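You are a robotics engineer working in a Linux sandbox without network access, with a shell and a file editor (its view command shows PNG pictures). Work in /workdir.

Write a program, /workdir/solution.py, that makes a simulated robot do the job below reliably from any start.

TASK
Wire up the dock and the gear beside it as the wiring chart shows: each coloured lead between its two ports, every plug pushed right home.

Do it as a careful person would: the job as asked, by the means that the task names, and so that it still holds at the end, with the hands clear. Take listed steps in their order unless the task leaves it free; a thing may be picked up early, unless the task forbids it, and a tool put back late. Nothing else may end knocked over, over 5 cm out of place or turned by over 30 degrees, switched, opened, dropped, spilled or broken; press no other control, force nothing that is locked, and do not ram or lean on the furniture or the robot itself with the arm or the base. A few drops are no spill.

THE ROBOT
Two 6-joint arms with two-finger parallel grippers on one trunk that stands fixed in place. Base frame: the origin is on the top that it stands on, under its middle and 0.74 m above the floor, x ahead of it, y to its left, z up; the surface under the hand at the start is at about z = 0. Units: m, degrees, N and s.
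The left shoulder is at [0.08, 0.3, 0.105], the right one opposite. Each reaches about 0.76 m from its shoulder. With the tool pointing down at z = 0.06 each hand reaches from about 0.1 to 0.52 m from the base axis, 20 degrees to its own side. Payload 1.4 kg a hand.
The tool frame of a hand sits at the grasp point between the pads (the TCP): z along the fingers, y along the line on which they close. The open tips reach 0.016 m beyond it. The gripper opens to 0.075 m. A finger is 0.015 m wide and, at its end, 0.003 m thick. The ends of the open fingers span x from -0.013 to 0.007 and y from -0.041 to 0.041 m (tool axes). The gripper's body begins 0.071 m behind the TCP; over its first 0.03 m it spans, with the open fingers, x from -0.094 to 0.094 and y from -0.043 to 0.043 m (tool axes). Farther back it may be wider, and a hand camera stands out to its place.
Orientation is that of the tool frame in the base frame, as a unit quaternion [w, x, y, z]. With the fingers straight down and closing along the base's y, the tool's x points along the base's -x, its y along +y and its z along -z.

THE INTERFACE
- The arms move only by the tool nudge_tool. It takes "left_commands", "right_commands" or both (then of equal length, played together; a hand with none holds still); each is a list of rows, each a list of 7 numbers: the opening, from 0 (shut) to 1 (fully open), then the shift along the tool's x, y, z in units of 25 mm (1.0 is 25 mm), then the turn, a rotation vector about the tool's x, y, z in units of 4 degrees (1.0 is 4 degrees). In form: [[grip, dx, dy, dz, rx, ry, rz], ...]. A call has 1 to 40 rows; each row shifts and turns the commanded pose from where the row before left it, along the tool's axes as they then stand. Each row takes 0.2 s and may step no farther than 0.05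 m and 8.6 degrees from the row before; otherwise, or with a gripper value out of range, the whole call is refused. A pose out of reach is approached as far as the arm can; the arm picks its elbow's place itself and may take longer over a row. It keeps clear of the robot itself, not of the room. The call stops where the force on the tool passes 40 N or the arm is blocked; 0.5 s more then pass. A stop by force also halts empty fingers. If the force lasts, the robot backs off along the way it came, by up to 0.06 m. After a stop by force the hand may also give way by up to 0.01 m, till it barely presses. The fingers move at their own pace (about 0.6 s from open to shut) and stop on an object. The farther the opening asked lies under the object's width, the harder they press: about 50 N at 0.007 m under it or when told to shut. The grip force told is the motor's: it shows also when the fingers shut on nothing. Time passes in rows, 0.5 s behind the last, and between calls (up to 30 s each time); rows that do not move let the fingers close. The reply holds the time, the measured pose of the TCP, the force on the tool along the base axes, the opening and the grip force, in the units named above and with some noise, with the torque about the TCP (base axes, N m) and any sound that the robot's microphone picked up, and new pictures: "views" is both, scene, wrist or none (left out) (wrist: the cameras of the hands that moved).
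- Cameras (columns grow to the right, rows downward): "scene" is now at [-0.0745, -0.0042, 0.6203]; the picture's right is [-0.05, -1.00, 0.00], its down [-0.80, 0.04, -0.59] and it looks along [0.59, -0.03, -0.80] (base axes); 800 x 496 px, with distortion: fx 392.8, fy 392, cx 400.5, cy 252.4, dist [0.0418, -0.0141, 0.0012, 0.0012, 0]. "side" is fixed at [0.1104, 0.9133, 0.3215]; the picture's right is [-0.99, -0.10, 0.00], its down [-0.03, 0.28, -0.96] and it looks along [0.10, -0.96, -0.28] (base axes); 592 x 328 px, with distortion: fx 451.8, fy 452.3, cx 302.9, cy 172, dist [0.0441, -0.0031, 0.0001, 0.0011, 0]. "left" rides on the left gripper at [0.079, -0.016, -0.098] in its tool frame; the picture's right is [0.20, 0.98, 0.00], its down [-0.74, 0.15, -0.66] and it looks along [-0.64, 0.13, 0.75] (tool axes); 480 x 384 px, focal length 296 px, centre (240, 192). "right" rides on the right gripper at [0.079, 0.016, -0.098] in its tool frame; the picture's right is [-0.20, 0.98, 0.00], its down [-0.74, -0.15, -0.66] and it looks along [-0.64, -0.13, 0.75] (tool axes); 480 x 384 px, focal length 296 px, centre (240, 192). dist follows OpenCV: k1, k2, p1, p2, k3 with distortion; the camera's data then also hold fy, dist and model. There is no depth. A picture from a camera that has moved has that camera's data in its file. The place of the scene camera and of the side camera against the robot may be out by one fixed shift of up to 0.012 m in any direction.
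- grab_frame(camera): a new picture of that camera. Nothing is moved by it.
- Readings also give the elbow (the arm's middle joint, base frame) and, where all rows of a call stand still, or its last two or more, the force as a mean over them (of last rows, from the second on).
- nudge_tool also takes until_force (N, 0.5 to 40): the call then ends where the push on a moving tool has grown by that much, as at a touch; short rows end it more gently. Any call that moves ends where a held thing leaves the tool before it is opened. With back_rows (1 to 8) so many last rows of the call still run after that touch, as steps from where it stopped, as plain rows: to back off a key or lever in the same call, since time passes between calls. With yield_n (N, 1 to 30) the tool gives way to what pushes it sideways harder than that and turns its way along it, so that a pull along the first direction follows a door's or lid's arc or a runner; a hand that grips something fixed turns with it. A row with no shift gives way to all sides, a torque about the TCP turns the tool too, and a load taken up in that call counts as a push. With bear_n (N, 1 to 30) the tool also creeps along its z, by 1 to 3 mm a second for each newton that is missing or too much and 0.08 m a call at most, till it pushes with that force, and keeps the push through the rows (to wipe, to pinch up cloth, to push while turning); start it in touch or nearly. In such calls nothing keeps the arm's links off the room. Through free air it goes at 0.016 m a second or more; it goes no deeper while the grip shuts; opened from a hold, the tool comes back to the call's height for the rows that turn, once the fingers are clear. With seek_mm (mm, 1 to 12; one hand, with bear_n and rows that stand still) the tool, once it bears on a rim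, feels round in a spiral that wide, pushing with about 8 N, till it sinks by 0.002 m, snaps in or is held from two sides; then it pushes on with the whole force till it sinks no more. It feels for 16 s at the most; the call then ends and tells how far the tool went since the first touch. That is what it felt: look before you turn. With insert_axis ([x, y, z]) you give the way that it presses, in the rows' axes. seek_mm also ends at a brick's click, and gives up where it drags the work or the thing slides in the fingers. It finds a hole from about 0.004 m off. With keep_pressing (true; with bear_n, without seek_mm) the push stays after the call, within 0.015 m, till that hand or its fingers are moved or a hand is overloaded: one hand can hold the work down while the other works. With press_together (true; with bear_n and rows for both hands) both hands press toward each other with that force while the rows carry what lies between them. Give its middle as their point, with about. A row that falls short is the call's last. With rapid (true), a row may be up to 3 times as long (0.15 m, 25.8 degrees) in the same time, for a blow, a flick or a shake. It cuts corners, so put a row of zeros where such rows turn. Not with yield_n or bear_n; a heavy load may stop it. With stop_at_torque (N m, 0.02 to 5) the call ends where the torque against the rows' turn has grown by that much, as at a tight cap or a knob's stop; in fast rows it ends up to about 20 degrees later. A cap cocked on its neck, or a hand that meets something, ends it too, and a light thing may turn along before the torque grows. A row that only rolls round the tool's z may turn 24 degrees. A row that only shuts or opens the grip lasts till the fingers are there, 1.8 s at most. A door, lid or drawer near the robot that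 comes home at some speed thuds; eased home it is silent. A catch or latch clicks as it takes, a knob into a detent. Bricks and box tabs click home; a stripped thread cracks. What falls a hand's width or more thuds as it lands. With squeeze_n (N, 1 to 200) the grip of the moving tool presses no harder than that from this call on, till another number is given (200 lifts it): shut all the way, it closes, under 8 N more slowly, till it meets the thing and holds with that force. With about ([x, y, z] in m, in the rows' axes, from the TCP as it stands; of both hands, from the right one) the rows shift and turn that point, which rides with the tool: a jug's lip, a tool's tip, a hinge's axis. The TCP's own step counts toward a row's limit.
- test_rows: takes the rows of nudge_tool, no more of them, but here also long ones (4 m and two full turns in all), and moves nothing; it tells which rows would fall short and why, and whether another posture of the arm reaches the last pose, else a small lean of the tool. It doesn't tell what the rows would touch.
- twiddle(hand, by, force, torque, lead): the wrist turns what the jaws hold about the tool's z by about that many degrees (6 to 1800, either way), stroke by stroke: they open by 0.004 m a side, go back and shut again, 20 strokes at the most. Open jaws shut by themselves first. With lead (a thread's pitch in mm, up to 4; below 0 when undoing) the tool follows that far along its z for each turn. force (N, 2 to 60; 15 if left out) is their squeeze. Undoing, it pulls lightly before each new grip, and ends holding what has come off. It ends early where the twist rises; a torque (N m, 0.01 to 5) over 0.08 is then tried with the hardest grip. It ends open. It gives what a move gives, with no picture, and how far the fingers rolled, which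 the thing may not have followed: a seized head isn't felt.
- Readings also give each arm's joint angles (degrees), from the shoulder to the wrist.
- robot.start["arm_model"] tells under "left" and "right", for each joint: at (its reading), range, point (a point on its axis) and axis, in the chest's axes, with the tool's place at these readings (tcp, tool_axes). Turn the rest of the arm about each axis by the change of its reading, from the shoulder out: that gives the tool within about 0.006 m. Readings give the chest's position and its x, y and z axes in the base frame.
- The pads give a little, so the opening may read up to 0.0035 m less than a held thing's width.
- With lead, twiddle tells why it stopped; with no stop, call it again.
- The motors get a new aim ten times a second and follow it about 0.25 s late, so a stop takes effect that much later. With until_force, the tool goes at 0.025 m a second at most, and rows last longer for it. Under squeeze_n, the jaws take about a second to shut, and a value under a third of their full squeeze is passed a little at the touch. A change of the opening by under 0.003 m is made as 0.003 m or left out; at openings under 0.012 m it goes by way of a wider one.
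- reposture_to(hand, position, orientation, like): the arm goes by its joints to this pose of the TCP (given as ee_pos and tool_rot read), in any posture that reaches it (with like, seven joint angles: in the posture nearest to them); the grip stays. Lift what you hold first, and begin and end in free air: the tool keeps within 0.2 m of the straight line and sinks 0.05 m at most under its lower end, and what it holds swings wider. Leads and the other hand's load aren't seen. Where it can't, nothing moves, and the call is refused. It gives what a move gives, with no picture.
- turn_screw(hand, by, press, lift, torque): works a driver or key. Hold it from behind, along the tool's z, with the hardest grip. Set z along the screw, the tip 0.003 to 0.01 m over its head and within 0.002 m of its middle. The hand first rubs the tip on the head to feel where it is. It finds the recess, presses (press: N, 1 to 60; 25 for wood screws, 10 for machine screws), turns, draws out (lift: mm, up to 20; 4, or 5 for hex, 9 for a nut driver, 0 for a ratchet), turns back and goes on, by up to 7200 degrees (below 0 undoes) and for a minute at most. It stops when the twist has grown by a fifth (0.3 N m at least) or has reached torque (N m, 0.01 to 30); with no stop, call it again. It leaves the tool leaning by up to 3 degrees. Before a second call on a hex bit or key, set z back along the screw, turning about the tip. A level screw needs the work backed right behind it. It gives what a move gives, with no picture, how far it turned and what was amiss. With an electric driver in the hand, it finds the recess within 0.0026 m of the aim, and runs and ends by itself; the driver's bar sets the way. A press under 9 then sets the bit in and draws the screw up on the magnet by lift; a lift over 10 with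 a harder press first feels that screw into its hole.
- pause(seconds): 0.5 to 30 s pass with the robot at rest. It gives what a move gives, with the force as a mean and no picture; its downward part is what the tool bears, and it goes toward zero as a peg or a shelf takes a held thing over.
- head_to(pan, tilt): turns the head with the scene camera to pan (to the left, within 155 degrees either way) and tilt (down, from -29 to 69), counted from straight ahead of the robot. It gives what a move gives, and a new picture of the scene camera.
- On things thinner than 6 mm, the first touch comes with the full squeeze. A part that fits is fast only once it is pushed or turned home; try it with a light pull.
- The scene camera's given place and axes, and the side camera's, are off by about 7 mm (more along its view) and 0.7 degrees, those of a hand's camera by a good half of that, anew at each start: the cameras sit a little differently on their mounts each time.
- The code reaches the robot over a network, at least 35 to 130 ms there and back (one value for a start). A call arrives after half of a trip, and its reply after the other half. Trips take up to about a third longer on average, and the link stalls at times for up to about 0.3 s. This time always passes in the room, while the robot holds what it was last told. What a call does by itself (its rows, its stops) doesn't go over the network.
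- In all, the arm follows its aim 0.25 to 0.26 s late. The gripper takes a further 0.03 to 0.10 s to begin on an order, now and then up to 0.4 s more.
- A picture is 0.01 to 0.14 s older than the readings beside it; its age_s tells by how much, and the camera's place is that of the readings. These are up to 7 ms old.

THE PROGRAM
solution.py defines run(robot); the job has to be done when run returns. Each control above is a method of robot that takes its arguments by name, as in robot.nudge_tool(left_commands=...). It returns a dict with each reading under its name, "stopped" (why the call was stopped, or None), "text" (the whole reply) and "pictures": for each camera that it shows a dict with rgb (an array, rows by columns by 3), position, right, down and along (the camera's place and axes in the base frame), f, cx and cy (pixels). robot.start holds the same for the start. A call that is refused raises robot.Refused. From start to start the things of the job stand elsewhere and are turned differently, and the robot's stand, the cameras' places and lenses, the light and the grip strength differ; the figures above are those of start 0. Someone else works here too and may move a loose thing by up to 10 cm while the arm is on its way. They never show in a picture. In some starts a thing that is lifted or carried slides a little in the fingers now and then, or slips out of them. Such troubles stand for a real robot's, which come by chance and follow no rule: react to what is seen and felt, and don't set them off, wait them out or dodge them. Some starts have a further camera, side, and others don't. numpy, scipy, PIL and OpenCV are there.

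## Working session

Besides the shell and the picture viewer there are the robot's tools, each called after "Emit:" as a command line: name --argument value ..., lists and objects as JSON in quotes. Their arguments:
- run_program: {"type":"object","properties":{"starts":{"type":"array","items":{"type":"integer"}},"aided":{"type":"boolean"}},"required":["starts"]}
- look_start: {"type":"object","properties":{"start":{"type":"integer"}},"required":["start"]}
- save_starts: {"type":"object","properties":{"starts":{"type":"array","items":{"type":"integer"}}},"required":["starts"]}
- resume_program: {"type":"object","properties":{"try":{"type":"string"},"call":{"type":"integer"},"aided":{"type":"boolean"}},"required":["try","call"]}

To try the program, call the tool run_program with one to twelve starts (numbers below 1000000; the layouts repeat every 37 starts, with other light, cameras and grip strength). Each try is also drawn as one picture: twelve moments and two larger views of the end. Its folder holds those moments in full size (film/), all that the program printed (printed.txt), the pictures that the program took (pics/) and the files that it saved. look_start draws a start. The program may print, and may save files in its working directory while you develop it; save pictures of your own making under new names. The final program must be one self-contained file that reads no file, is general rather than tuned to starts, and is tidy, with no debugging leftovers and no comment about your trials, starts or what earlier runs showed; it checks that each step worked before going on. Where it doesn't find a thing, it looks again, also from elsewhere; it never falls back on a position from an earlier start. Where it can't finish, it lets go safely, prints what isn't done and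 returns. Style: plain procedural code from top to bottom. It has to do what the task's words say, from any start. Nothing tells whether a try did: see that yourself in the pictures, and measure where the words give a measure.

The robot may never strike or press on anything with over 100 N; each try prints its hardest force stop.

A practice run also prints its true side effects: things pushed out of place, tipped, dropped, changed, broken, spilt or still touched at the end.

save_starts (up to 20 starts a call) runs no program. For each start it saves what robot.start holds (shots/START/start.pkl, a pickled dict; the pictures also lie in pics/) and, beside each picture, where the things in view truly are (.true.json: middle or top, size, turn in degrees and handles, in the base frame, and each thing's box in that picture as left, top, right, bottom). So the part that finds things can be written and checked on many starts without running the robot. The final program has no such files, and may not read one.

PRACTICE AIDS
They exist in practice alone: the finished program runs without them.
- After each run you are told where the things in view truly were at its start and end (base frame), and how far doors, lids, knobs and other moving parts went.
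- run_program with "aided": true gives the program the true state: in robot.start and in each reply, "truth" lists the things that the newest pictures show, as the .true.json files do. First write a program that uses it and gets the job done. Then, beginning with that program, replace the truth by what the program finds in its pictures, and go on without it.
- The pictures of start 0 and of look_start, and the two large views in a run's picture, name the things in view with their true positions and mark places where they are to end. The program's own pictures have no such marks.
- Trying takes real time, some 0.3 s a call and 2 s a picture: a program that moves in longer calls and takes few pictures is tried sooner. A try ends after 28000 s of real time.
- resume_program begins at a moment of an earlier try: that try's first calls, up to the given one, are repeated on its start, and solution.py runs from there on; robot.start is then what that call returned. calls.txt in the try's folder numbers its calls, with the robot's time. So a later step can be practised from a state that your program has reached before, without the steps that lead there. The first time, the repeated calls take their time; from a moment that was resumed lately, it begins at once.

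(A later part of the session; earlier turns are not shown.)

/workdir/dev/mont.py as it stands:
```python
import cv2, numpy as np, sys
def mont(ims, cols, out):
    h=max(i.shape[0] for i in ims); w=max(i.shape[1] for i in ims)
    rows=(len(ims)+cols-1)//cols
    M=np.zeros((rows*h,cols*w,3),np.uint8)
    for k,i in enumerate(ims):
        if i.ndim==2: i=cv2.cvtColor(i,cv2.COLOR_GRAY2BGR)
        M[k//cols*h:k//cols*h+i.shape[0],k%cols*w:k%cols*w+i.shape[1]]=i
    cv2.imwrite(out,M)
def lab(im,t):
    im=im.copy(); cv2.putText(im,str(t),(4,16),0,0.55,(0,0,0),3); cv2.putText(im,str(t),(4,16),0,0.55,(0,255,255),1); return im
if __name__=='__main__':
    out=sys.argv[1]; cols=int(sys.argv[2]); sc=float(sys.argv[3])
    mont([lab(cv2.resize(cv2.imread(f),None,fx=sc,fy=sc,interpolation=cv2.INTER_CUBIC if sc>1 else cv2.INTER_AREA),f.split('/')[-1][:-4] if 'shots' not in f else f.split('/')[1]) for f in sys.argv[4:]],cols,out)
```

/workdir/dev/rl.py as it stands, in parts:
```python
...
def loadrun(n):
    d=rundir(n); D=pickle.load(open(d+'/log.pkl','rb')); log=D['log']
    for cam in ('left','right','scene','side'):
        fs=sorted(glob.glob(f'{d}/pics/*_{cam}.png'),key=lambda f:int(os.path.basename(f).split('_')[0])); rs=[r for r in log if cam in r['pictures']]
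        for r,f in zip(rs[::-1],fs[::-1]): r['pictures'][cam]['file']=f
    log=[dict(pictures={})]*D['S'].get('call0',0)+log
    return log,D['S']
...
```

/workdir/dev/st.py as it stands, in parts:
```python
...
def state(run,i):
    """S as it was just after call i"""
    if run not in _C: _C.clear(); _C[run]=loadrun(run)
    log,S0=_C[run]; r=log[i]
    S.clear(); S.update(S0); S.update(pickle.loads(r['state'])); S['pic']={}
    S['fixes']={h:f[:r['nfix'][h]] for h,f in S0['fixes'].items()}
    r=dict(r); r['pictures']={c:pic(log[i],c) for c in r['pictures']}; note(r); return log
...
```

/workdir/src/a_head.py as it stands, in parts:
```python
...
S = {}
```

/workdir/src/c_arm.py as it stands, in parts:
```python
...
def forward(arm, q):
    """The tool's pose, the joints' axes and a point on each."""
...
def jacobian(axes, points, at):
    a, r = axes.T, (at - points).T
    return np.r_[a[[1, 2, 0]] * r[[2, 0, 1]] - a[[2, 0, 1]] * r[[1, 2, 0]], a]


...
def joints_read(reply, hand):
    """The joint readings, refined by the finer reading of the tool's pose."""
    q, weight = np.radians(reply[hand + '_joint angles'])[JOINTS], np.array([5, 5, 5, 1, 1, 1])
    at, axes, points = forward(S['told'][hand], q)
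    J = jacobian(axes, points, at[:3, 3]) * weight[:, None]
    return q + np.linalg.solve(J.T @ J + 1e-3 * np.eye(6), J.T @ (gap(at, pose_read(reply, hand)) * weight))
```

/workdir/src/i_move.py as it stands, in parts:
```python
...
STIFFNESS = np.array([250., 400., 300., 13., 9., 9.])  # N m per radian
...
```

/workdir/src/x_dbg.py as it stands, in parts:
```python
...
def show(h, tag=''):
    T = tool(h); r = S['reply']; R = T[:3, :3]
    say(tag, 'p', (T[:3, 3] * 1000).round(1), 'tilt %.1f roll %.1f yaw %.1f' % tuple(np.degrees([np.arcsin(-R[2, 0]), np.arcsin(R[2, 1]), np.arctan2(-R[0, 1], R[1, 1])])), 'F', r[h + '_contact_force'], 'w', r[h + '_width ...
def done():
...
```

```bash
cd /workdir; cut -c1-190 runs/022_start23/dbg.txt
```

```text
115 choose_plug dict list0 -> green [-79.8 318.7   6. ] yaw 77.7 pitch 0.0 roll 0.0 sure 0.93  t 176 
116 look_closely left green [-79.8 318.7   6. ] yaw 77.7 pitch 0.0 roll 0.0 sure 0.93 -> green [-78.7 319.6   6. ] yaw 79.5 pitch 0.0 roll 0.0 sure 1.09 clutter 1 [([-126, 327, 6], 78.0, 90)
120 take left 0.0230 -> 0.0108 off [ 0.2  0.4 -0.2] F [-2.  1.  2.] t 187 
122 rear_rise left green -> 0.0009 tilt 47.1 tcp in plug [-31.6   0.   10.8] t 191 
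124   sight True [ 0.2  0.3 -0.7]
126   peck 0.0 0.0 4.5 [-9.4 -1.4  2. ] [-1.3 -0.4  1.7] [-0.2 -0.6  3.3] [-2.  0. -4.]
128   sight True [ 0.3 -0.7  0.5]
130   peck -1.4 0.0 0.3 [-9.7 -2.  -2.6] [-1.7 -1.4 -1. ] [-0.5 -2.1  0.7] [-9.  1.  3.]
134   peck -1.4 0.0 -0.7 [-6.8 -1.4 -0.6] [-2.3 -1.7 -4.7] [-0.7 -3.2 -3.4] [-6.  2.  2.]
138   peck -1.4 0.0 1.3 [-6.3 -1.3  1.2] [-0.2 -0.7  0.7] [ 2.1 -1.5  2.5] [-5.  1. -2.]
138 find_hole left 0 -> True  t 214 
139   press 10 [ 4.  -2.2  3.3] [-13.  -1.  -6.]
140   press 13 [ 7.8 -2.4  5.7] [-10.  -0.  -4.]
141   press 16 [10.5 -2.7  5.8] [-21.  -1.  -2.]
142    >> heard: snap
142   press 19 [15.3 -3.4  7.1] [-22.   0.  -6.]
143   press 22 [16.8 -3.6  5.9] [-33.   0.   1.]
144   press 4 [13.  -2.3  1.8] [-6.  2.  5.]
145   press 0 [12.  -0.7  1.5] [-3. -1.  0.]
145   sight True [ 0.1  0.8 -0.3]
145 push_home left 0 -> True [12.1  0.1  1.2] t 220 
145 plug_in left green 0 -> True  t 220 
147 wire green [-79.8 318.7   6. ] yaw 77.7 pitch 0.0 roll 0.0 sure 0.93 dict -> True  t 223 
149 choose_plug dict list0 -> green [-127.8  339.     6. ] yaw 69.9 pitch 0.0 roll 0.0 sure 0.91  t 226 
150 look_closely left green [-127.8  339.     6. ] yaw 69.9 pitch 0.0 roll 0.0 sure 0.91 -> green [-126.8  340.1    6. ] yaw 70.8 pitch 0.0 roll 0.0 sure 1.09 clutter 0 [([-126, 330, 6], 69.
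154 take left 0.0230 -> 0.0048 off [-1.5  3.6  2.1] F [-1. -1.  4.] t 236 
157 look_closely left green [-126.8  340.1    6. ] yaw 70.8 pitch 0.0 roll 0.0 sure 1.09 -> green [-124.2  357.6    6. ] yaw 72.6 pitch 0.0 roll 0.0 sure 1.09 clutter 1 [([-123, 348, 6], 71.
161 take left 0.0230 -> 0.0108 off [ 0.7  0.1 -0.4] F [ 2. -1.  3.] t 246 
163 rear_rise left green -> 0.0017 tilt 44.9 tcp in plug [-26.7   0.   10.9] t 250 
165   sight True [-1.1 -1.5 -0.5]
167   peck 0.0 0.0 4.5 [-10.1   1.1   1.3] [-2.   0.4  2.6] [-0.8  0.9  4.5] [ 2. -2. -2.]
169   sight True [ 0.1  0.3 -0.1]
171   peck -2.0 0.0 0.3 [-10.    1.8  -1.7] [-5.2  0.9 -3.7] [-4.2  1.  -1.7] [-5. -1. -3.]
175   peck -2.0 0.0 -0.7 [-9.8  1.1 -1.4] [-5.3  0.7 -6. ] [-3.9  0.6 -4.1] [-7.  2. -3.]
179   peck -2.0 0.0 1.3 [-8.5  0.9  1.3] [-4.3  1.2 -1. ] [-2.9  1.8  1.2] [-6. -2.  3.]
183   peck -2.0 0.0 -1.7 [-10.3   1.5  -4.1] [-5.   1.6 -2.6] [-2.4  0.   1.3] [ 1. -1. -3.]
187   peck -2.0 0.0 2.3 [-9.1  1.3  1.4] [-3.4  0.8 -0.4] [-1.9  1.4  1.4] [-8. -0. -4.]
191   peck -2.0 1.1 0.3 [-10.    2.8  -0.6] [-3.9  1.5 -1.5] [-0.9  1.2  1.6] [-0. -3. -4.]
195   peck -2.0 -1.1 0.3 [-10.1   1.4  -0.9] [-2.3  0.3 -0.7] [-0.5  1.4  1.3] [-1. -3. -2.]
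199   peck -2.0 0.0 -2.7 [-10.4   2.   -3.8] [-5.3  1.2 -6.7] [-4.1  1.6 -3.5] [ 0. -2. -1.]
203   peck -2.0 0.0 3.3 [-10.2   2.6   3.4] [-4.2  1.1  0.5] [-2.8  1.3  2.6] [-0. -3. -5.]
207   peck -2.0 1.1 -0.9 [-11.2   2.5  -2. ] [-3.9  1.7 -1.7] [-1.7  1.3  1.2] [-1. -3. -1.]
211   peck -2.0 -1.1 -0.9 [-11.2   1.6  -1.4] [-3.2  0.3 -0.9] [-1.   1.1  1.9] [ 3. -5. -5.]
215   peck -2.0 1.1 1.5 [-11.3   4.4  -1. ] [-3.5  0.9 -0.1] [-1.3  1.3  2.1] [-1. -2. -7.]
219   peck -2.0 -1.1 1.5 [-11.2  -0.    0.4] [-3.3  0.8 -0.1] [-1.6  1.5  2.2] [-0. -3. -5.]
219 find_hole left 2 -> False  t 328 
220 plug_in left green 2 -> False  t 331 
224 put_away left green dict -> None  t 335 
224 wire green [-127.8  339.     6. ] yaw 69.9 pitch 0.0 roll 0.0 sure 0.91 dict -> False  t 335 
227 choose_plug dict list1 -> green [-60.4  97.4   6. ] yaw -29.4 pitch 0.0 roll 0.0 sure 0.94  t 343 
229 look_closely left green [-60.4  97.4   6. ] yaw -29.4 pitch 0.0 roll 0.0 sure 0.94 -> green [-56.8 100.2   6. ] yaw -29.4 pitch 0.0 roll 0.0 sure 1.13 clutter 0 [([-69, 104, 6], -30.0, 9
233 take left 0.0230 -> 0.0108 off [ 0.  -0.7  0.1] F [-1.  1.  4.] t 357 
235 rear_rise left green -> 0.0011 tilt 45.1 tcp in plug [-26.7   0.   11.4] t 360 
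237   sight True [-1.3 -1.  -0.4]
239   peck 0.0 0.0 4.5 [-10.    3.4   2. ] [-1.2  0.5  3. ] [-0.3  1.8  5.1] [ 1. -3. -3.]
241   sight True [ 0.  -0.3 -0.1]
243   peck -1.5 0.0 0.3 [-11.9   3.4   0.5] [-1.   1.4  1.7] [0.3 2.3 3.9] [ 2. -6. -4.]
247   peck -1.5 0.0 -0.7 [-12.7   3.1  -2.8] [-1.9  3.2 -0. ] [-0.5  5.4  3.4] [-1. -5. -2.]
251   peck -1.5 0.0 1.3 [-10.7   4.    1.2] [-2.6  1.2  2.5] [-0.5  2.3  9.2] [ 0. -2. -2.]
255   peck -1.5 0.0 -1.7 [-12.1   4.1  -2.6] [-0.1  0.2  1.1] [1.8 1.1 3.8] [ 4. -3. -7.]
255 find_hole left 2 -> True  t 388 
256   press 10 [2.5 1.1 4.8] [ -2.  -0. -15.]
257   press 13 [3.2 1.7 5.7] [ -9.  -1. -12.]
258   press 16 [3.8 1.6 6.8] [ -9.   2. -11.]
259   press 19 [4.5 1.6 6.7] [-15.   3. -11.]
260   press 22 [6.6 1.8 8.1] [-17.   3. -10.]
261   press 22 [9.6 2.2 8.7] [-17.  -0. -12.]
262   press 24 [11.5  2.3  8.9] [-28.   2.  -8.]
263   press 24 [11.9  3.2  8.8] [-31.   1.  -6.]
264   press 4 [7.8 1.5 5.2] [ 1. -1. -5.]
265   press 0 [6.6 1.  4.5] [ 7. -4. -4.]
265   sight True [ 0.2 -0.5 -0.8]
265 push_home left 2 -> False [6.8 0.6 3.6] t 397 
266 plug_in left green 2 -> False  t 398 
270 put_away left green dict -> None  t 402 
270 wire green [-60.4  97.4   6. ] yaw -29.4 pitch 0.0 roll 0.0 sure 0.94 dict -> False  t 402 
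273 choose_plug dict list2 -> yellow [-168.2   32.3    7. ] yaw 59.8 pitch 0.0 roll 0.0 sure 0.92  t 408 
275 look_closely right yellow [-168.2   32.3    7. ] yaw 59.8 pitch 0.0 roll 0.0 sure 0.92 -> yellow [-163.1   33.1    7. ] yaw 59.9 pitch 0.0 roll 0.0 sure 1.13 clutter 0 [([-212, 56, 7], 5
279 take right 0.0270 -> 0.0150 off [-0.4  0.9  0.2] F [-3. -4.  4.] t 420 
281 rear_rise right yellow -> 0.0008 tilt 45.1 tcp in plug [-26.4   0.   10.5] t 424 
283   sight True [-0.3  0.8 -0. ]
285   peck 0.0 0.0 4.5 [-6.2 -1.9  2.1] [-0.1  0.6  2.4] [3.  0.1 2.8] [-10.  -1.  -5.]
287   sight True [ 0.  -0.  -0.1]
289   peck 1.8 0.0 0.3 [-4.2 -1.6 -1.7] [ 3.  -0.5  0.1] [ 6.6 -0.4  2.1] [-10.  -1.  -1.]
289 find_hole right 8 -> True  t 436 
290   press 10 [ 7.8 -1.1  2.5] [-11.   1.  -1.]
291   press 13 [ 9.8 -0.9  3. ] [-19.   1.  -2.]
292   press 16 [12.5 -0.6  3.9] [-15.   0.  -6.]
293    >> heard: snap
293   press 19 [15.5 -1.   4.7] [-24.   1.  -7.]
294   press 22 [16.2 -0.6  4.2] [-34.  -2.   2.]
295   press 4 [13.  -1.3  1.2] [-10.   2.   4.]
296   press 0 [11.7 -0.8  0.4] [-1.  1.  5.]
296   sight True [0.  0.6 0. ]
296 push_home right 8 -> True [11.8 -0.2  0.4] t 442 
296 plug_in right yellow 8 -> True  t 442 
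298 wire yellow [-168.2   32.3    7. ] yaw 59.8 pitch 0.0 roll 0.0 sure 0.92 dict -> True  t 444 
```

```bash
cd /workdir; cat > dev/jl.py <<'EOF'
exec(open('/workdir/dev/st.py').read())
run,h=sys.argv[1:3]; a,b=map(int,sys.argv[3:5])
pq=pa=None
for i in range(a,b+1):
    log=state(run,i); q=S['q'][h]; aim=log[i]['aim'][h]
    if pq is not None: print(i,'t%.1f'%log[i]['time'],'daim',((aim-pa)*1000).round(0),'dq',((q-pq)*1000).round(0),'lag',((aim-q)*1000).round(1))
    pq,pa=q,aim
print(np.degrees(q).round(0))
EOF
python3 dev/jl.py 22 left 163 192
```

```text
164 t251.9 daim [  41. -113.  330. -591.  171.  -55.] dq [  39. -106.  322. -537.  144.  -60.] lag [ -5.8   2.8   0.6 -52.3  13.1 -11.3]
165 t253.2 daim [-24.  64. -39. -31. -16. -19.] dq [-19.  61. -28. -69.  12. -17.] lag [-10.4   6.1  -9.9 -15.  -14.9 -13. ]
166 t255.1 daim [-16.  25. -28. -20. -18. -20.] dq [-18.  20. -23. -10. -16. -23.] lag [ -8.3  11.3 -14.6 -24.6 -16.9 -10.2]
167 t256.0 daim [  4. -13.   7. -94.  61.  10.] dq [ -0.  -4.   4. -10.   5.   1.] lag [  -4.1    2.8  -12.2 -108.    38.8   -0.8]
168 t257.8 daim [  8. -20.  30. 109. -40.  10.] dq [  4. -18.  21.   2.  -5.   1.] lag [-0.3  0.3 -4.  -0.3  3.2  8.2]
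169 t259.1 daim [  3.   9.   9. -17.   2.   2.] dq [ 6.  5.  9. -2. 13. 14.] lag [ -3.7   4.5  -4.1 -15.6  -7.4  -3.8]
170 t260.9 daim [-11.  23. -23. -20. -11. -11.] dq [-11.  20. -16.  -4. -19.  -6.] lag [ -3.5   8.3 -10.8 -31.8   0.2  -9.3]
171 t261.9 daim [ -1. -10.   3. -87.  45.   9.] dq [ 0. -4.  1. -5.  4. -0.] lag [  -4.6    2.4   -9.5 -113.8   41.2    0. ]
172 t263.6 daim [ 10. -11.  28.  94. -34.  -1.] dq [  9. -13.  30. -20.   6.   1.] lag [ -3.7   3.9 -11.1  -0.1   1.1  -2.6]
173 t264.8 daim [ 3. -1. -4.  5.  2.  3.] dq [ 5. -6. -7. 15. 11.  7.] lag [-5.1  8.7 -7.6 -9.9 -7.9 -7.2]
174 t266.6 daim [-13.  28. -28. -11. -14. -14.] dq [-14.  30. -28.  13. -22. -13.] lag [ -3.8   5.9  -8.1 -33.7   0.9  -7.9]
175 t267.5 daim [ -0.  -7.  -0. -86.  44.   8.] dq [-0. -1. -2. -3.  2. -2.] lag [  -4.     0.    -6.3 -116.7   43.3    1.7]
176 t269.3 daim [ 11. -13.  37.  81. -32.   5.] dq [  5. -12.  32. -30.   2.   0.] lag [ 1.7 -1.7 -1.8 -5.9  8.5  6. ]
177 t270.4 daim [  2. -11. -13.  25.   1.   2.] dq [  6. -22.  -7.  21.  13.  10.] lag [-2.1  8.8 -8.5 -2.3 -3.3 -2.6]
178 t272.2 daim [-11.  28. -29.  -4.  -9.  -9.] dq [ -7.  26. -30.  19.  -4.  -5.] lag [ -6.1  10.4  -7.4 -25.3  -8.5  -7.5]
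179 t273.1 daim [  2. -12.  -1. -93.  53.   7.] dq [-2. -2. -4.  2.  2.  1.] lag [  -2.1    0.9   -4.2 -120.3   42.6   -1.1]
180 t274.9 daim [  3. -18.  32.  94. -48.  -2.] dq [  2. -20.  35. -28.  -7.  -0.] lag [-0.9  2.4 -6.8  2.3  1.8 -3.6]
181 t276.0 daim [  6.   9.   4. -11.   4.   5.] dq [10.  6.  5.  2. 15.  7.] lag [ -5.4   4.7  -7.9 -10.5  -9.5  -5.7]
182 t277.8 daim [-13.  24. -29. -11. -15. -12.] dq [-13.  14. -26.  14. -18.  -9.] lag [ -4.6  15.2 -10.3 -35.5  -7.2  -9.5]
183 t278.7 daim [  1. -17.   2. -83.  52.   9.] dq [  5.  -4.   2. -17.   9.   0.] lag [  -9.2    3.1  -10.6 -102.    35.    -0.5]
184 t280.3 daim [ 12. -13.  19. 108. -37.   3.] dq [  4. -10.  10.   5.  -2.   1.] lag [-1.7 -0.1 -1.6  1.1  0.2  0.9]
185 t281.4 daim [ 0. -3. -2.  5.  0.  0.] dq [  3. -10.   6.  10.   9.   7.] lag [-4.1  7.1 -9.  -4.1 -8.1 -5.6]
186 t283.2 daim [-13.  27. -29.  -5. -14. -12.] dq [-13.  26. -29.  11. -18.  -7.] lag [ -3.8   7.8  -8.2 -20.9  -4.3 -11.3]
187 t284.1 daim [ -0.  -9.   0. -98.  49.  11.] dq [-2. -2. -0. -5.  2. -2.] lag [  -2.2    1.    -7.8 -114.1   42.6    1.5]
188 t285.9 daim [  8. -18.  33.  98. -38.  -2.] dq [  9. -17.  25. -15.   1.   2.] lag [-2.4  0.3 -0.5 -1.3  3.2 -3.3]
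189 t287.1 daim [ 1.  2.  3. -5.  1.  1.] dq [ 2. -7. 12.  3. 11.  4.] lag [-3.5  9.7 -9.6 -8.4 -6.7 -6. ]
190 t288.8 daim [-12.  28. -29. -10. -12. -13.] dq [-10.  23. -25.   3. -15.  -6.] lag [ -5.1  14.1 -13.4 -20.9  -3.9 -12.3]
191 t289.8 daim [  1. -15.   5. -97.  48.  12.] dq [ -1.  -5.   9. -27.   3.  -2.] lag [ -3.2   3.4 -17.1 -91.2  40.9   1.5]
192 t291.3 daim [ 10. -14.  20. 113. -36.   0.] dq [  5. -19.  14.  14.  -6.   1.] lag [  1.8   8.  -11.4   7.1  11.3   0.7]
[ 26.   3. 131.   3. 108.  23.]
```

```bash
cd /workdir; rm -f v/a.png; python3 dev/rl.py 22 4 1 150 157 163 165 169 229 235 237 241 265 122 145
```

```text
12
```

View /workdir/v/a.png

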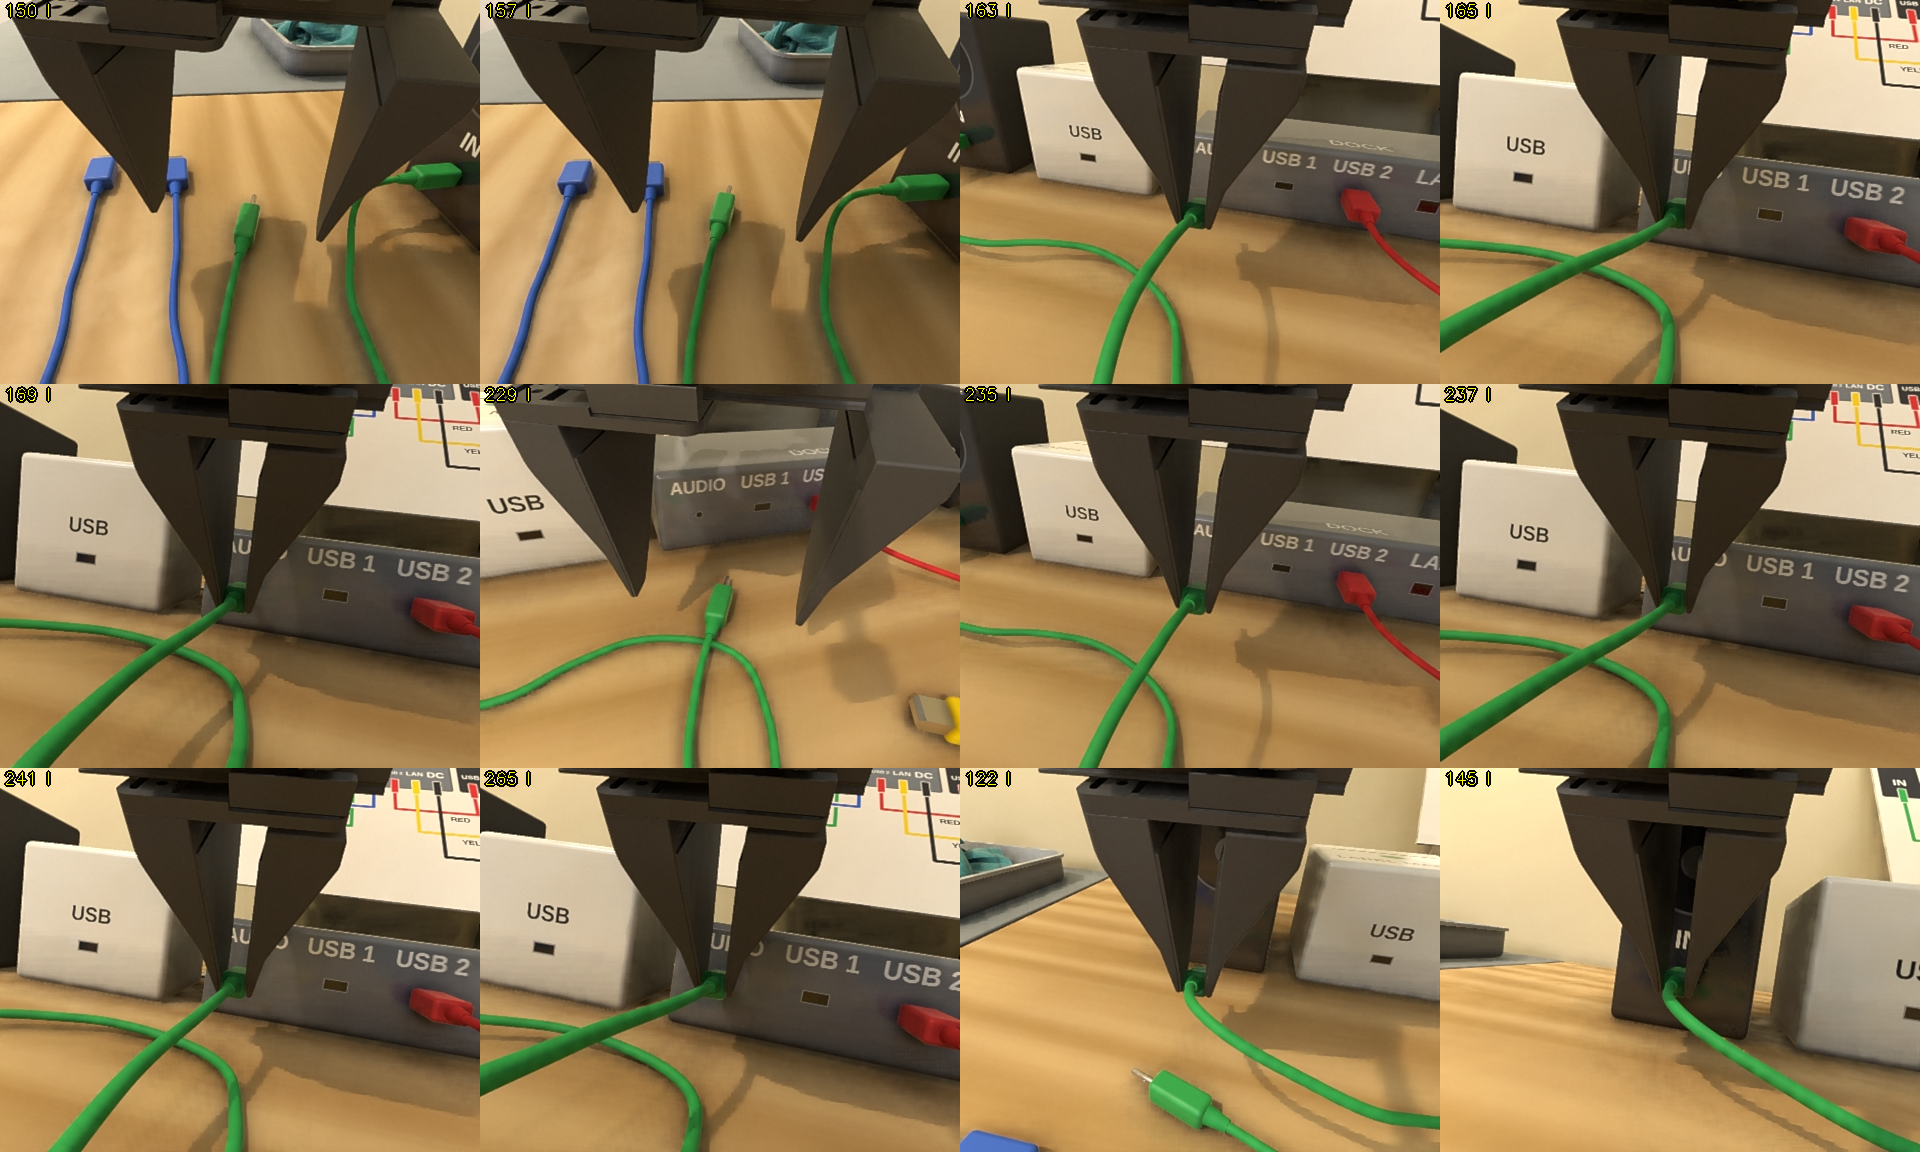

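```bash
cd /workdir; ls runs/022_start23 runs/022_start23/film; sed -n '50,56p;125,130p' runs/022_start23/calls.txt | cut -c1-200
```

```text
runs/022_start23:
calls.txt
dbg.txt
film
film.png
log.pkl
pics
printed.txt
solution.py

runs/022_start23/film:
00_0s.png
01_23s.png
02_45s.png
03_77s.png
04_101s.png
05_126s.png
06_160s.png
07_187s.png
08_226s.png
09_314s.png
10_382s.png
11_444s.png
50 82.9 s nudge_tool
51 84.2 s nudge_tool
52 85.6 s nudge_tool
53 86.9 s nudge_tool
54 88.3 s nudge_tool
55 89.7 s nudge_tool
56 91.0 s nudge_tool
125 195.5 s nudge_tool
126 196.5 s nudge_tool
127 198.2 s nudge_tool
128 199.6 s nudge_tool
129 201.4 s nudge_tool
130 202.4 s nudge_tool
```

View /workdir/runs/022_start23/film.png

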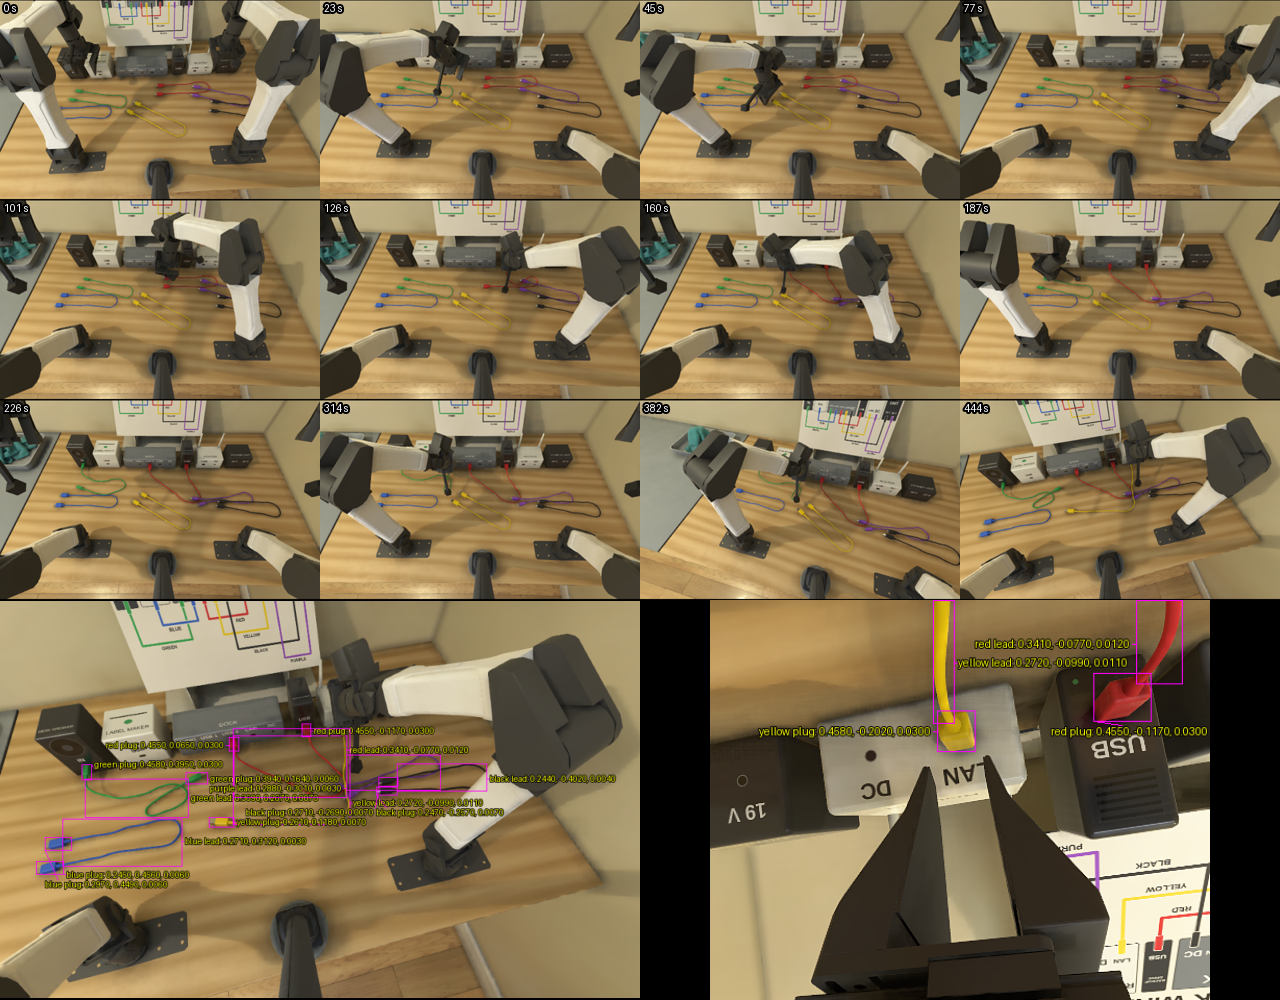

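```bash
cd /workdir; rm -f v/a.png; python3 - <<'EOF'
import cv2,numpy as np
a=cv2.imread('runs/022_start23/film/09_314s.png');b=cv2.imread('runs/022_start23/film/10_382s.png');print(a.shape)
h,w=a.shape[:2]
A=cv2.resize(a[int(.1*h):int(.65*h),int(.2*w):int(.55*w)],None,fx=3,fy=3,interpolation=cv2.INTER_CUBIC);B=cv2.resize(b[int(.15*h):int(.7*h),int(.3*w):int(.65*w)],None,fx=3,fy=3,interpolation=cv2.INTER_CUBIC)
n=min(len(A),len(B));cv2.imwrite('v/a.png',np.hstack([A[:n],B[:n]]))
EOF
```

```text
(400, 640, 3)
```

View /workdir/v/a.png

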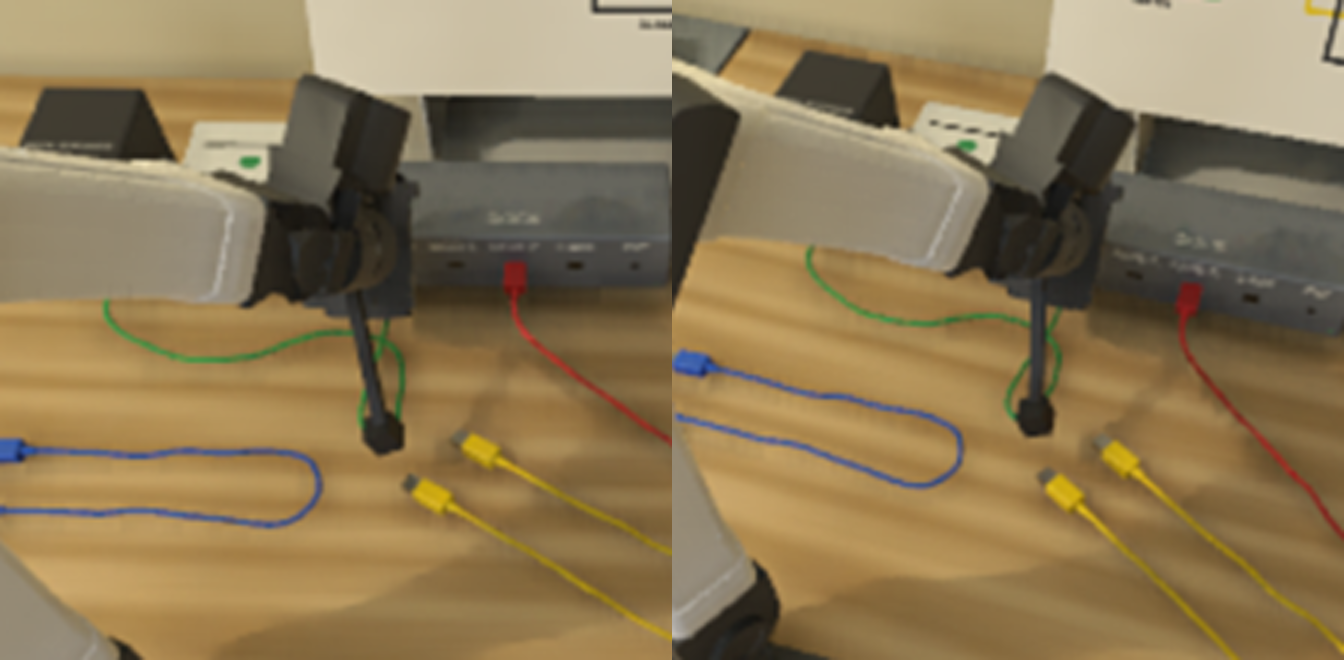

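```bash
cd /workdir; python3 dev/jl.py 22 left 123 138;  python3 dev/jl.py 22 left 236 255; python3 dev/jl.py 22 right 282 289
```

```text
124 t193.7 daim [ 21.  71. -38. -37.  15.  15.] dq [ 16.  63. -35. -67. -10.  17.] lag [  5.8   9.4  -9.8 -14.    9.3   7.4]
125 t195.5 daim [ 12.  24. -22. -24.  14.  14.] dq [ 15.  23. -20. -13.  21.  14.] lag [  2.5  10.3 -11.8 -24.8   2.6   7.3]
126 t196.5 daim [  1. -12.   3. -95. -37.  -8.] dq [-1. -1. -0. -4. -3.  2.] lag [   3.7    0.1   -8.  -115.9  -31.1   -2.1]
127 t198.2 daim [-12. -20.  33. 106.  23.  -5.] dq [ -5. -20.  29. -14.  -0.  -2.] lag [-3.  -0.6 -3.9  3.8 -8.  -5.1]
128 t199.6 daim [ -2.   7.   7. -14.  -2.  -2.] dq [ -7.   1.  12.   0. -15. -11.] lag [  1.6   5.8  -8.9 -10.    5.6   4.3]
129 t201.4 daim [  7.  27. -23. -21.  10.  10.] dq [  6.  24. -25.  -6.   7.   9.] lag [  2.    8.1  -7.2 -24.7   9.    5.4]
130 t202.4 daim [  1. -10.  -1. -94. -43.  -6.] dq [ 1. -2.  0. -5. -3.  1.] lag [   2.3    0.8   -8.9 -113.9  -30.5   -1.6]
131 t204.1 daim [ -3. -21.  31. 107.  37.   1.] dq [ -0. -16.  19. -13.   9.  -3.] lag [-0.4 -4.6  2.9  5.6 -2.4  2.7]
132 t205.3 daim [-7.  6.  1. -5. -5. -5.] dq [-6. -4.  5.  9. -9. -6.] lag [-1.3  5.3 -1.  -8.8  1.7  3.3]
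133 t207.1 daim [  6.  27. -22. -11.   7.   9.] dq [  5.  29. -14.  -9.   3.   6.] lag [ -0.7   3.6  -8.7 -11.    6.1   6.5]
134 t208.0 daim [   4.   -5.    0. -108.  -40.   -7.] dq [ 4. -0.  0. -6. -2.  1.] lag [  -0.5   -1.1   -8.6 -113.   -31.8   -1.4]
135 t209.8 daim [  1. -19.  32. 104.  41.   6.] dq [  0. -16.  22. -10.   6.   2.] lag [ 0.5 -3.5  1.3  0.3  2.5  2.3]
136 t210.9 daim [-11.  -8. -15.  25.  -8.  -8.] dq [ -9. -17.  -3.  16.  -8. -10.] lag [ -0.9   5.9 -10.6   9.5   2.9   3.9]
137 t212.7 daim [  6.  28. -29.   7.   8.   9.] dq [  8.  26. -31.  12.   9.   7.] lag [-2.4  7.2 -8.5  4.8  1.7  6.1]
138 t213.6 daim [   6.   -8.    0. -123.  -36.   -6.] dq [ 3.  1. -1. -9. -1.  1.] lag [   0.    -2.    -7.5 -109.4  -32.9   -1. ]
[-20.  -1. 136.  -2.  76. -10.]
237 t362.8 daim [-24.  64. -39. -31. -16. -19.] dq [-25.  60. -33. -49.   0. -26.] lag [ -0.9  11.3 -10.8 -18.4  -4.7  -3.1]
238 t364.6 daim [-13.  28. -27. -26. -10. -12.] dq [-13.  25. -23. -20. -14.  -8.] lag [ -0.8  14.1 -15.2 -24.7  -0.2  -7. ]
239 t365.6 daim [ -3. -15.   7. -94.  45.   7.] dq [ -3.  -7.   7. -10.   2.   1.] lag [  -1.4    6.2  -14.8 -108.    42.    -1.2]
240 t367.3 daim [  9. -21.  28. 115. -37.   0.] dq [  4. -24.  20.   3.  -3.  -2.] lag [ 3.8  9.1 -6.9  4.   8.4  0.6]
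241 t368.7 daim [  6.  12.   9. -20.   4.   5.] dq [ 9. -1. 18.  1. 14.  9.] lag [  0.2  22.8 -16.2 -16.2  -1.5  -3.9]
242 t370.5 daim [ -8.  27. -27. -19.  -4.  -9.] dq [-11.  29. -25. -21.  -7.  -9.] lag [  3.2  20.6 -18.3 -13.5   1.8  -3.8]
243 t371.4 daim [  -7.  -22.   10. -104.   41.    4.] dq [ -2.  -8.  12. -22.   4.   0.] lag [ -2.4   6.5 -20.5 -94.7  39.6  -0.5]
244 t373.2 daim [  8. -16.  14. 135. -39.   1.] dq [  7. -18.   6.  30.  -5.   1.] lag [ -1.    8.4 -12.7  10.4   5.5  -0.2]
245 t374.3 daim [  7.  13.   7. -18.   5.   6.] dq [ 8.  2. 16.  2. 11.  8.] lag [ -1.3  19.6 -21.6  -9.7  -1.2  -2.9]
246 t376.1 daim [-10.  28. -29. -11.  -7. -10.] dq [-15.  27. -35.  -2.  -8.  -9.] lag [  3.9  20.  -14.7 -18.7   0.2  -3.5]
247 t377.0 daim [ -8. -21.   7. -99.  43.   3.] dq [ -7. -11.   5.  -8.  -1.   0.] lag [   2.5    9.2  -13.2 -110.4   43.8   -0.6]
248 t378.8 daim [  2. -23.  22. 123. -47.  -6.] dq [ -2. -29.  26.   1.  -7.  -6.] lag [  5.6  14.4 -16.9  11.8   4.3  -1.4]
249 t379.9 daim [16. 13. -5. -4. 11. 13.] dq [14.  6. -4. 18.  6.  9.] lag [  7.5  21.5 -17.1 -10.    9.3   2.8]
250 t381.7 daim [ -5.  28. -29. -11.   4.  -4.] dq [ -1.  27. -28.  -5.   4.   1.] lag [  3.6  22.3 -17.2 -16.2   9.4  -2.4]
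251 t382.7 daim [  -8.  -24.    9. -101.   34.    2.] dq [ -2. -18.   9. -16.   5.   0.] lag [  -1.8   16.8  -16.6 -101.7   38.9   -0.3]
252 t384.2 daim [  5. -23.   4. 145. -42.  -4.] dq [  1. -21.  -3.  40.  -4.  -1.] lag [ 2.7 14.2 -9.2  3.   0.3 -2.7]
253 t385.4 daim [  7.  25.  22. -46.   5.   6.] dq [  8.  21.  25. -19.   6.   8.] lag [  1.9  18.9 -11.9 -23.5  -0.6  -5.2]
254 t387.1 daim [ -7.  28. -29. -25.  -6. -12.] dq [ -5.  27. -25. -30.  -2. -11.] lag [ -0.1  19.6 -15.7 -18.   -4.6  -6.2]
255 t388.1 daim [ -4. -21.   8. -98.  48.   6.] dq [-4. -5.  2. -9. -0.  1.] lag [  -0.2    3.9  -10.2 -107.3   43.1   -0.7]
[ 26.   4. 130.   2. 108.  23.]
283 t426.9 daim [-17.  67. -45. -25. -11. -12.] dq [-17.  58. -29. -74.   8. -16.] lag [ 1.6  1.4 -7.  -1.8 -2.9 -8. ]
284 t428.7 daim [ -5.  21. -25.  -8.  -5. -13.] dq [ -0.  24. -27.   3.   0. -11.] lag [ -3.6  -1.4  -4.9 -12.8  -8.3 -10. ]
285 t429.6 daim [   1.    0.   -4. -110.   39.   10.] dq [-3.  7. -5. -9.  1.  0.] lag [   0.    -8.4   -3.7 -114.4   29.7   -0. ]
286 t431.4 daim [  2. -11.  29. 104. -33.   1.] dq [  2.  -9.  20. -13.   1.  -1.] lag [  0.2 -10.7   5.4   2.4  -4.2   1.7]
287 t432.7 daim [ -0.   5.   7. -11.  -0.  -0.] dq [ -0.  -9.  22. -13.   0.   6.] lag [  0.3   2.5 -10.1   4.6  -4.3  -4.6]
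288 t434.5 daim [ -5.  22. -28.   2.  -7.  -8.] dq [ -5.  23. -38.  19.  -5.  -7.] lag [  0.4   1.4  -0.  -12.   -5.7  -6.2]
289 t435.5 daim [  -3.   -3.   -9. -111.   35.    6.] dq [ -1.   3.   0. -18.   3.   3.] lag [  -2.    -4.2   -8.7 -104.9   27.    -2.4]
[ 17.   7. 128.   5. 100.  12.]
```

```bash
cd /workdir; cat > dev/tq.py <<'EOF'
exec(open('/workdir/dev/st.py').read())
import matplotlib; matplotlib.use('Agg'); import matplotlib.pyplot as plt
run,h=sys.argv[1:3]; a,b=map(int,sys.argv[3:5])
log,S0=loadrun(run); S.update(S0); L=[];Tq=[];I=[]
for i in range(a,b+1):
    r=log[i]; q=joints_read(r,h); T,ax,pt=forward(S['told'][h],q); J=jacobian(ax,pt,T[:3,3])
    L.append(r['aim'][h]-q); Tq.append(-J.T@np.r_[r[h+'_contact_force'],r[h+'_moment']]); I.append(i)
L=np.array(L);Tq=np.array(Tq)
f,A=plt.subplots(3,2,figsize=(17,10))
for j,ax in enumerate(A.ravel()):
    ax.plot(I,L[:,j]*1000,'.-',lw=.5,label='lag'); ax.plot(I,Tq[:,j]/STIFFNESS[j]*1000,'.-',lw=.5,label='torque/K'); ax.plot(I,(L[:,j]-Tq[:,j]/STIFFNESS[j])*1000,'k-',lw=1.5); ax.set_title(str(j)); ax.grid(); ax.set_ylim(-30,30)
plt.tight_layout(); plt.savefig('/workdir/v/a.png',dpi=90)
EOF
rm -f v/a.png; python3 dev/tq.py 22 left 115 272
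```

```text
Traceback (most recent call last):
  File "/workdir/dev/tq.py", line 2, in <module>
    import matplotlib; matplotlib.use('Agg'); import matplotlib.pyplot as plt
    ^^^^^^^^^^^^^^^^^
ModuleNotFoundError: No module named 'matplotlib'
```

View /workdir/v/a.png

```text
The path /workdir/v/a.png does not exist. Please provide a valid path.
```

```bash
cd /workdir; cat > dev/plot.py <<'EOF'
import numpy as np, cv2
COL=[(255,0,0),(0,140,255),(0,0,0),(0,160,0),(200,0,200),(0,0,255)]
def panel(series,title='',ylim=None,w=800,h=300,lines=True,xlim=None):
    im=np.full((h,w,3),255,np.uint8)
    xs=np.concatenate([np.asarray(s[0],float) for s in series]); ys=np.concatenate([np.asarray(s[1],float) for s in series])
    x0,x1=xlim or (xs.min(),xs.max()); y0,y1=ylim or (ys.min(),ys.max())
    f=lambda x,y:(int(40+(x-x0)/(x1-x0+1e-12)*(w-50)),int(h-20-(np.clip(y,y0,y1)-y0)/(y1-y0+1e-12)*(h-35)))
    def ticks(a,b,n):
        s=10**np.floor(np.log10((b-a)/n+1e-12)); s*=[k for k in (1,2,5,10) if k*s>=(b-a)/n-1e-12][0]; return np.arange(np.ceil(a/s)*s,b+1e-9,s)
    for t in ticks(y0,y1,7): cv2.line(im,f(x0,t),f(x1,t),(220,)*3); cv2.putText(im,'%g'%round(t,4),(0,f(x0,t)[1]+4),0,.4,(0,0,0))
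    for t in ticks(x0,x1,10): cv2.line(im,f(t,y0),f(t,y1),(220,)*3); cv2.putText(im,'%g'%round(t,4),(f(t,y0)[0]-10,h-5),0,.4,(0,0,0))
    for (x,y),c in zip(series,COL*5):
        P=[f(a,b) for a,b in zip(x,y)]
        for p in P: cv2.circle(im,p,2,c,-1)
        if lines:
            for p,q in zip(P,P[1:]): cv2.line(im,p,q,c,1,cv2.LINE_AA)
    cv2.putText(im,title,(50,12),0,.5,(0,0,0)); return im
def grid(ims,cols):
    ims=ims+[np.full_like(ims[0],255)]*(-len(ims)%cols)
    cv2.imwrite('/workdir/v/a.png',np.vstack([np.hstack(ims[i:i+cols]) for i in range(0,len(ims),cols)]))
EOF
cat > dev/tq.py <<'EOF'
exec(open('/workdir/dev/st.py').read())
from plot import *
run,h=sys.argv[1:3]; a,b=map(int,sys.argv[3:5])
log,S0=loadrun(run); S.update(S0); L=[];Tq=[];I=[]
for i in range(a,b+1):
    r=log[i]; q=joints_read(r,h); T,ax,pt=forward(S['told'][h],q); J=jacobian(ax,pt,T[:3,3])
    L.append(r['aim'][h]-q); Tq.append(-J.T@np.r_[r[h+'_contact_force'],r[h+'_moment']]); I.append(i)
L=np.array(L);Tq=np.array(Tq)
grid([panel([(I,L[:,j]*1000),(I,Tq[:,j]/STIFFNESS[j]*1000),(I,(L[:,j]-Tq[:,j]/STIFFNESS[j])*1000)],'j%d lag blue, torque/K orange, diff black'%j,(-30,30)) for j in range(6)],2)
EOF
rm -f v/a.png; python3 dev/tq.py 22 left 115 272
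```

```text
(no output)
```

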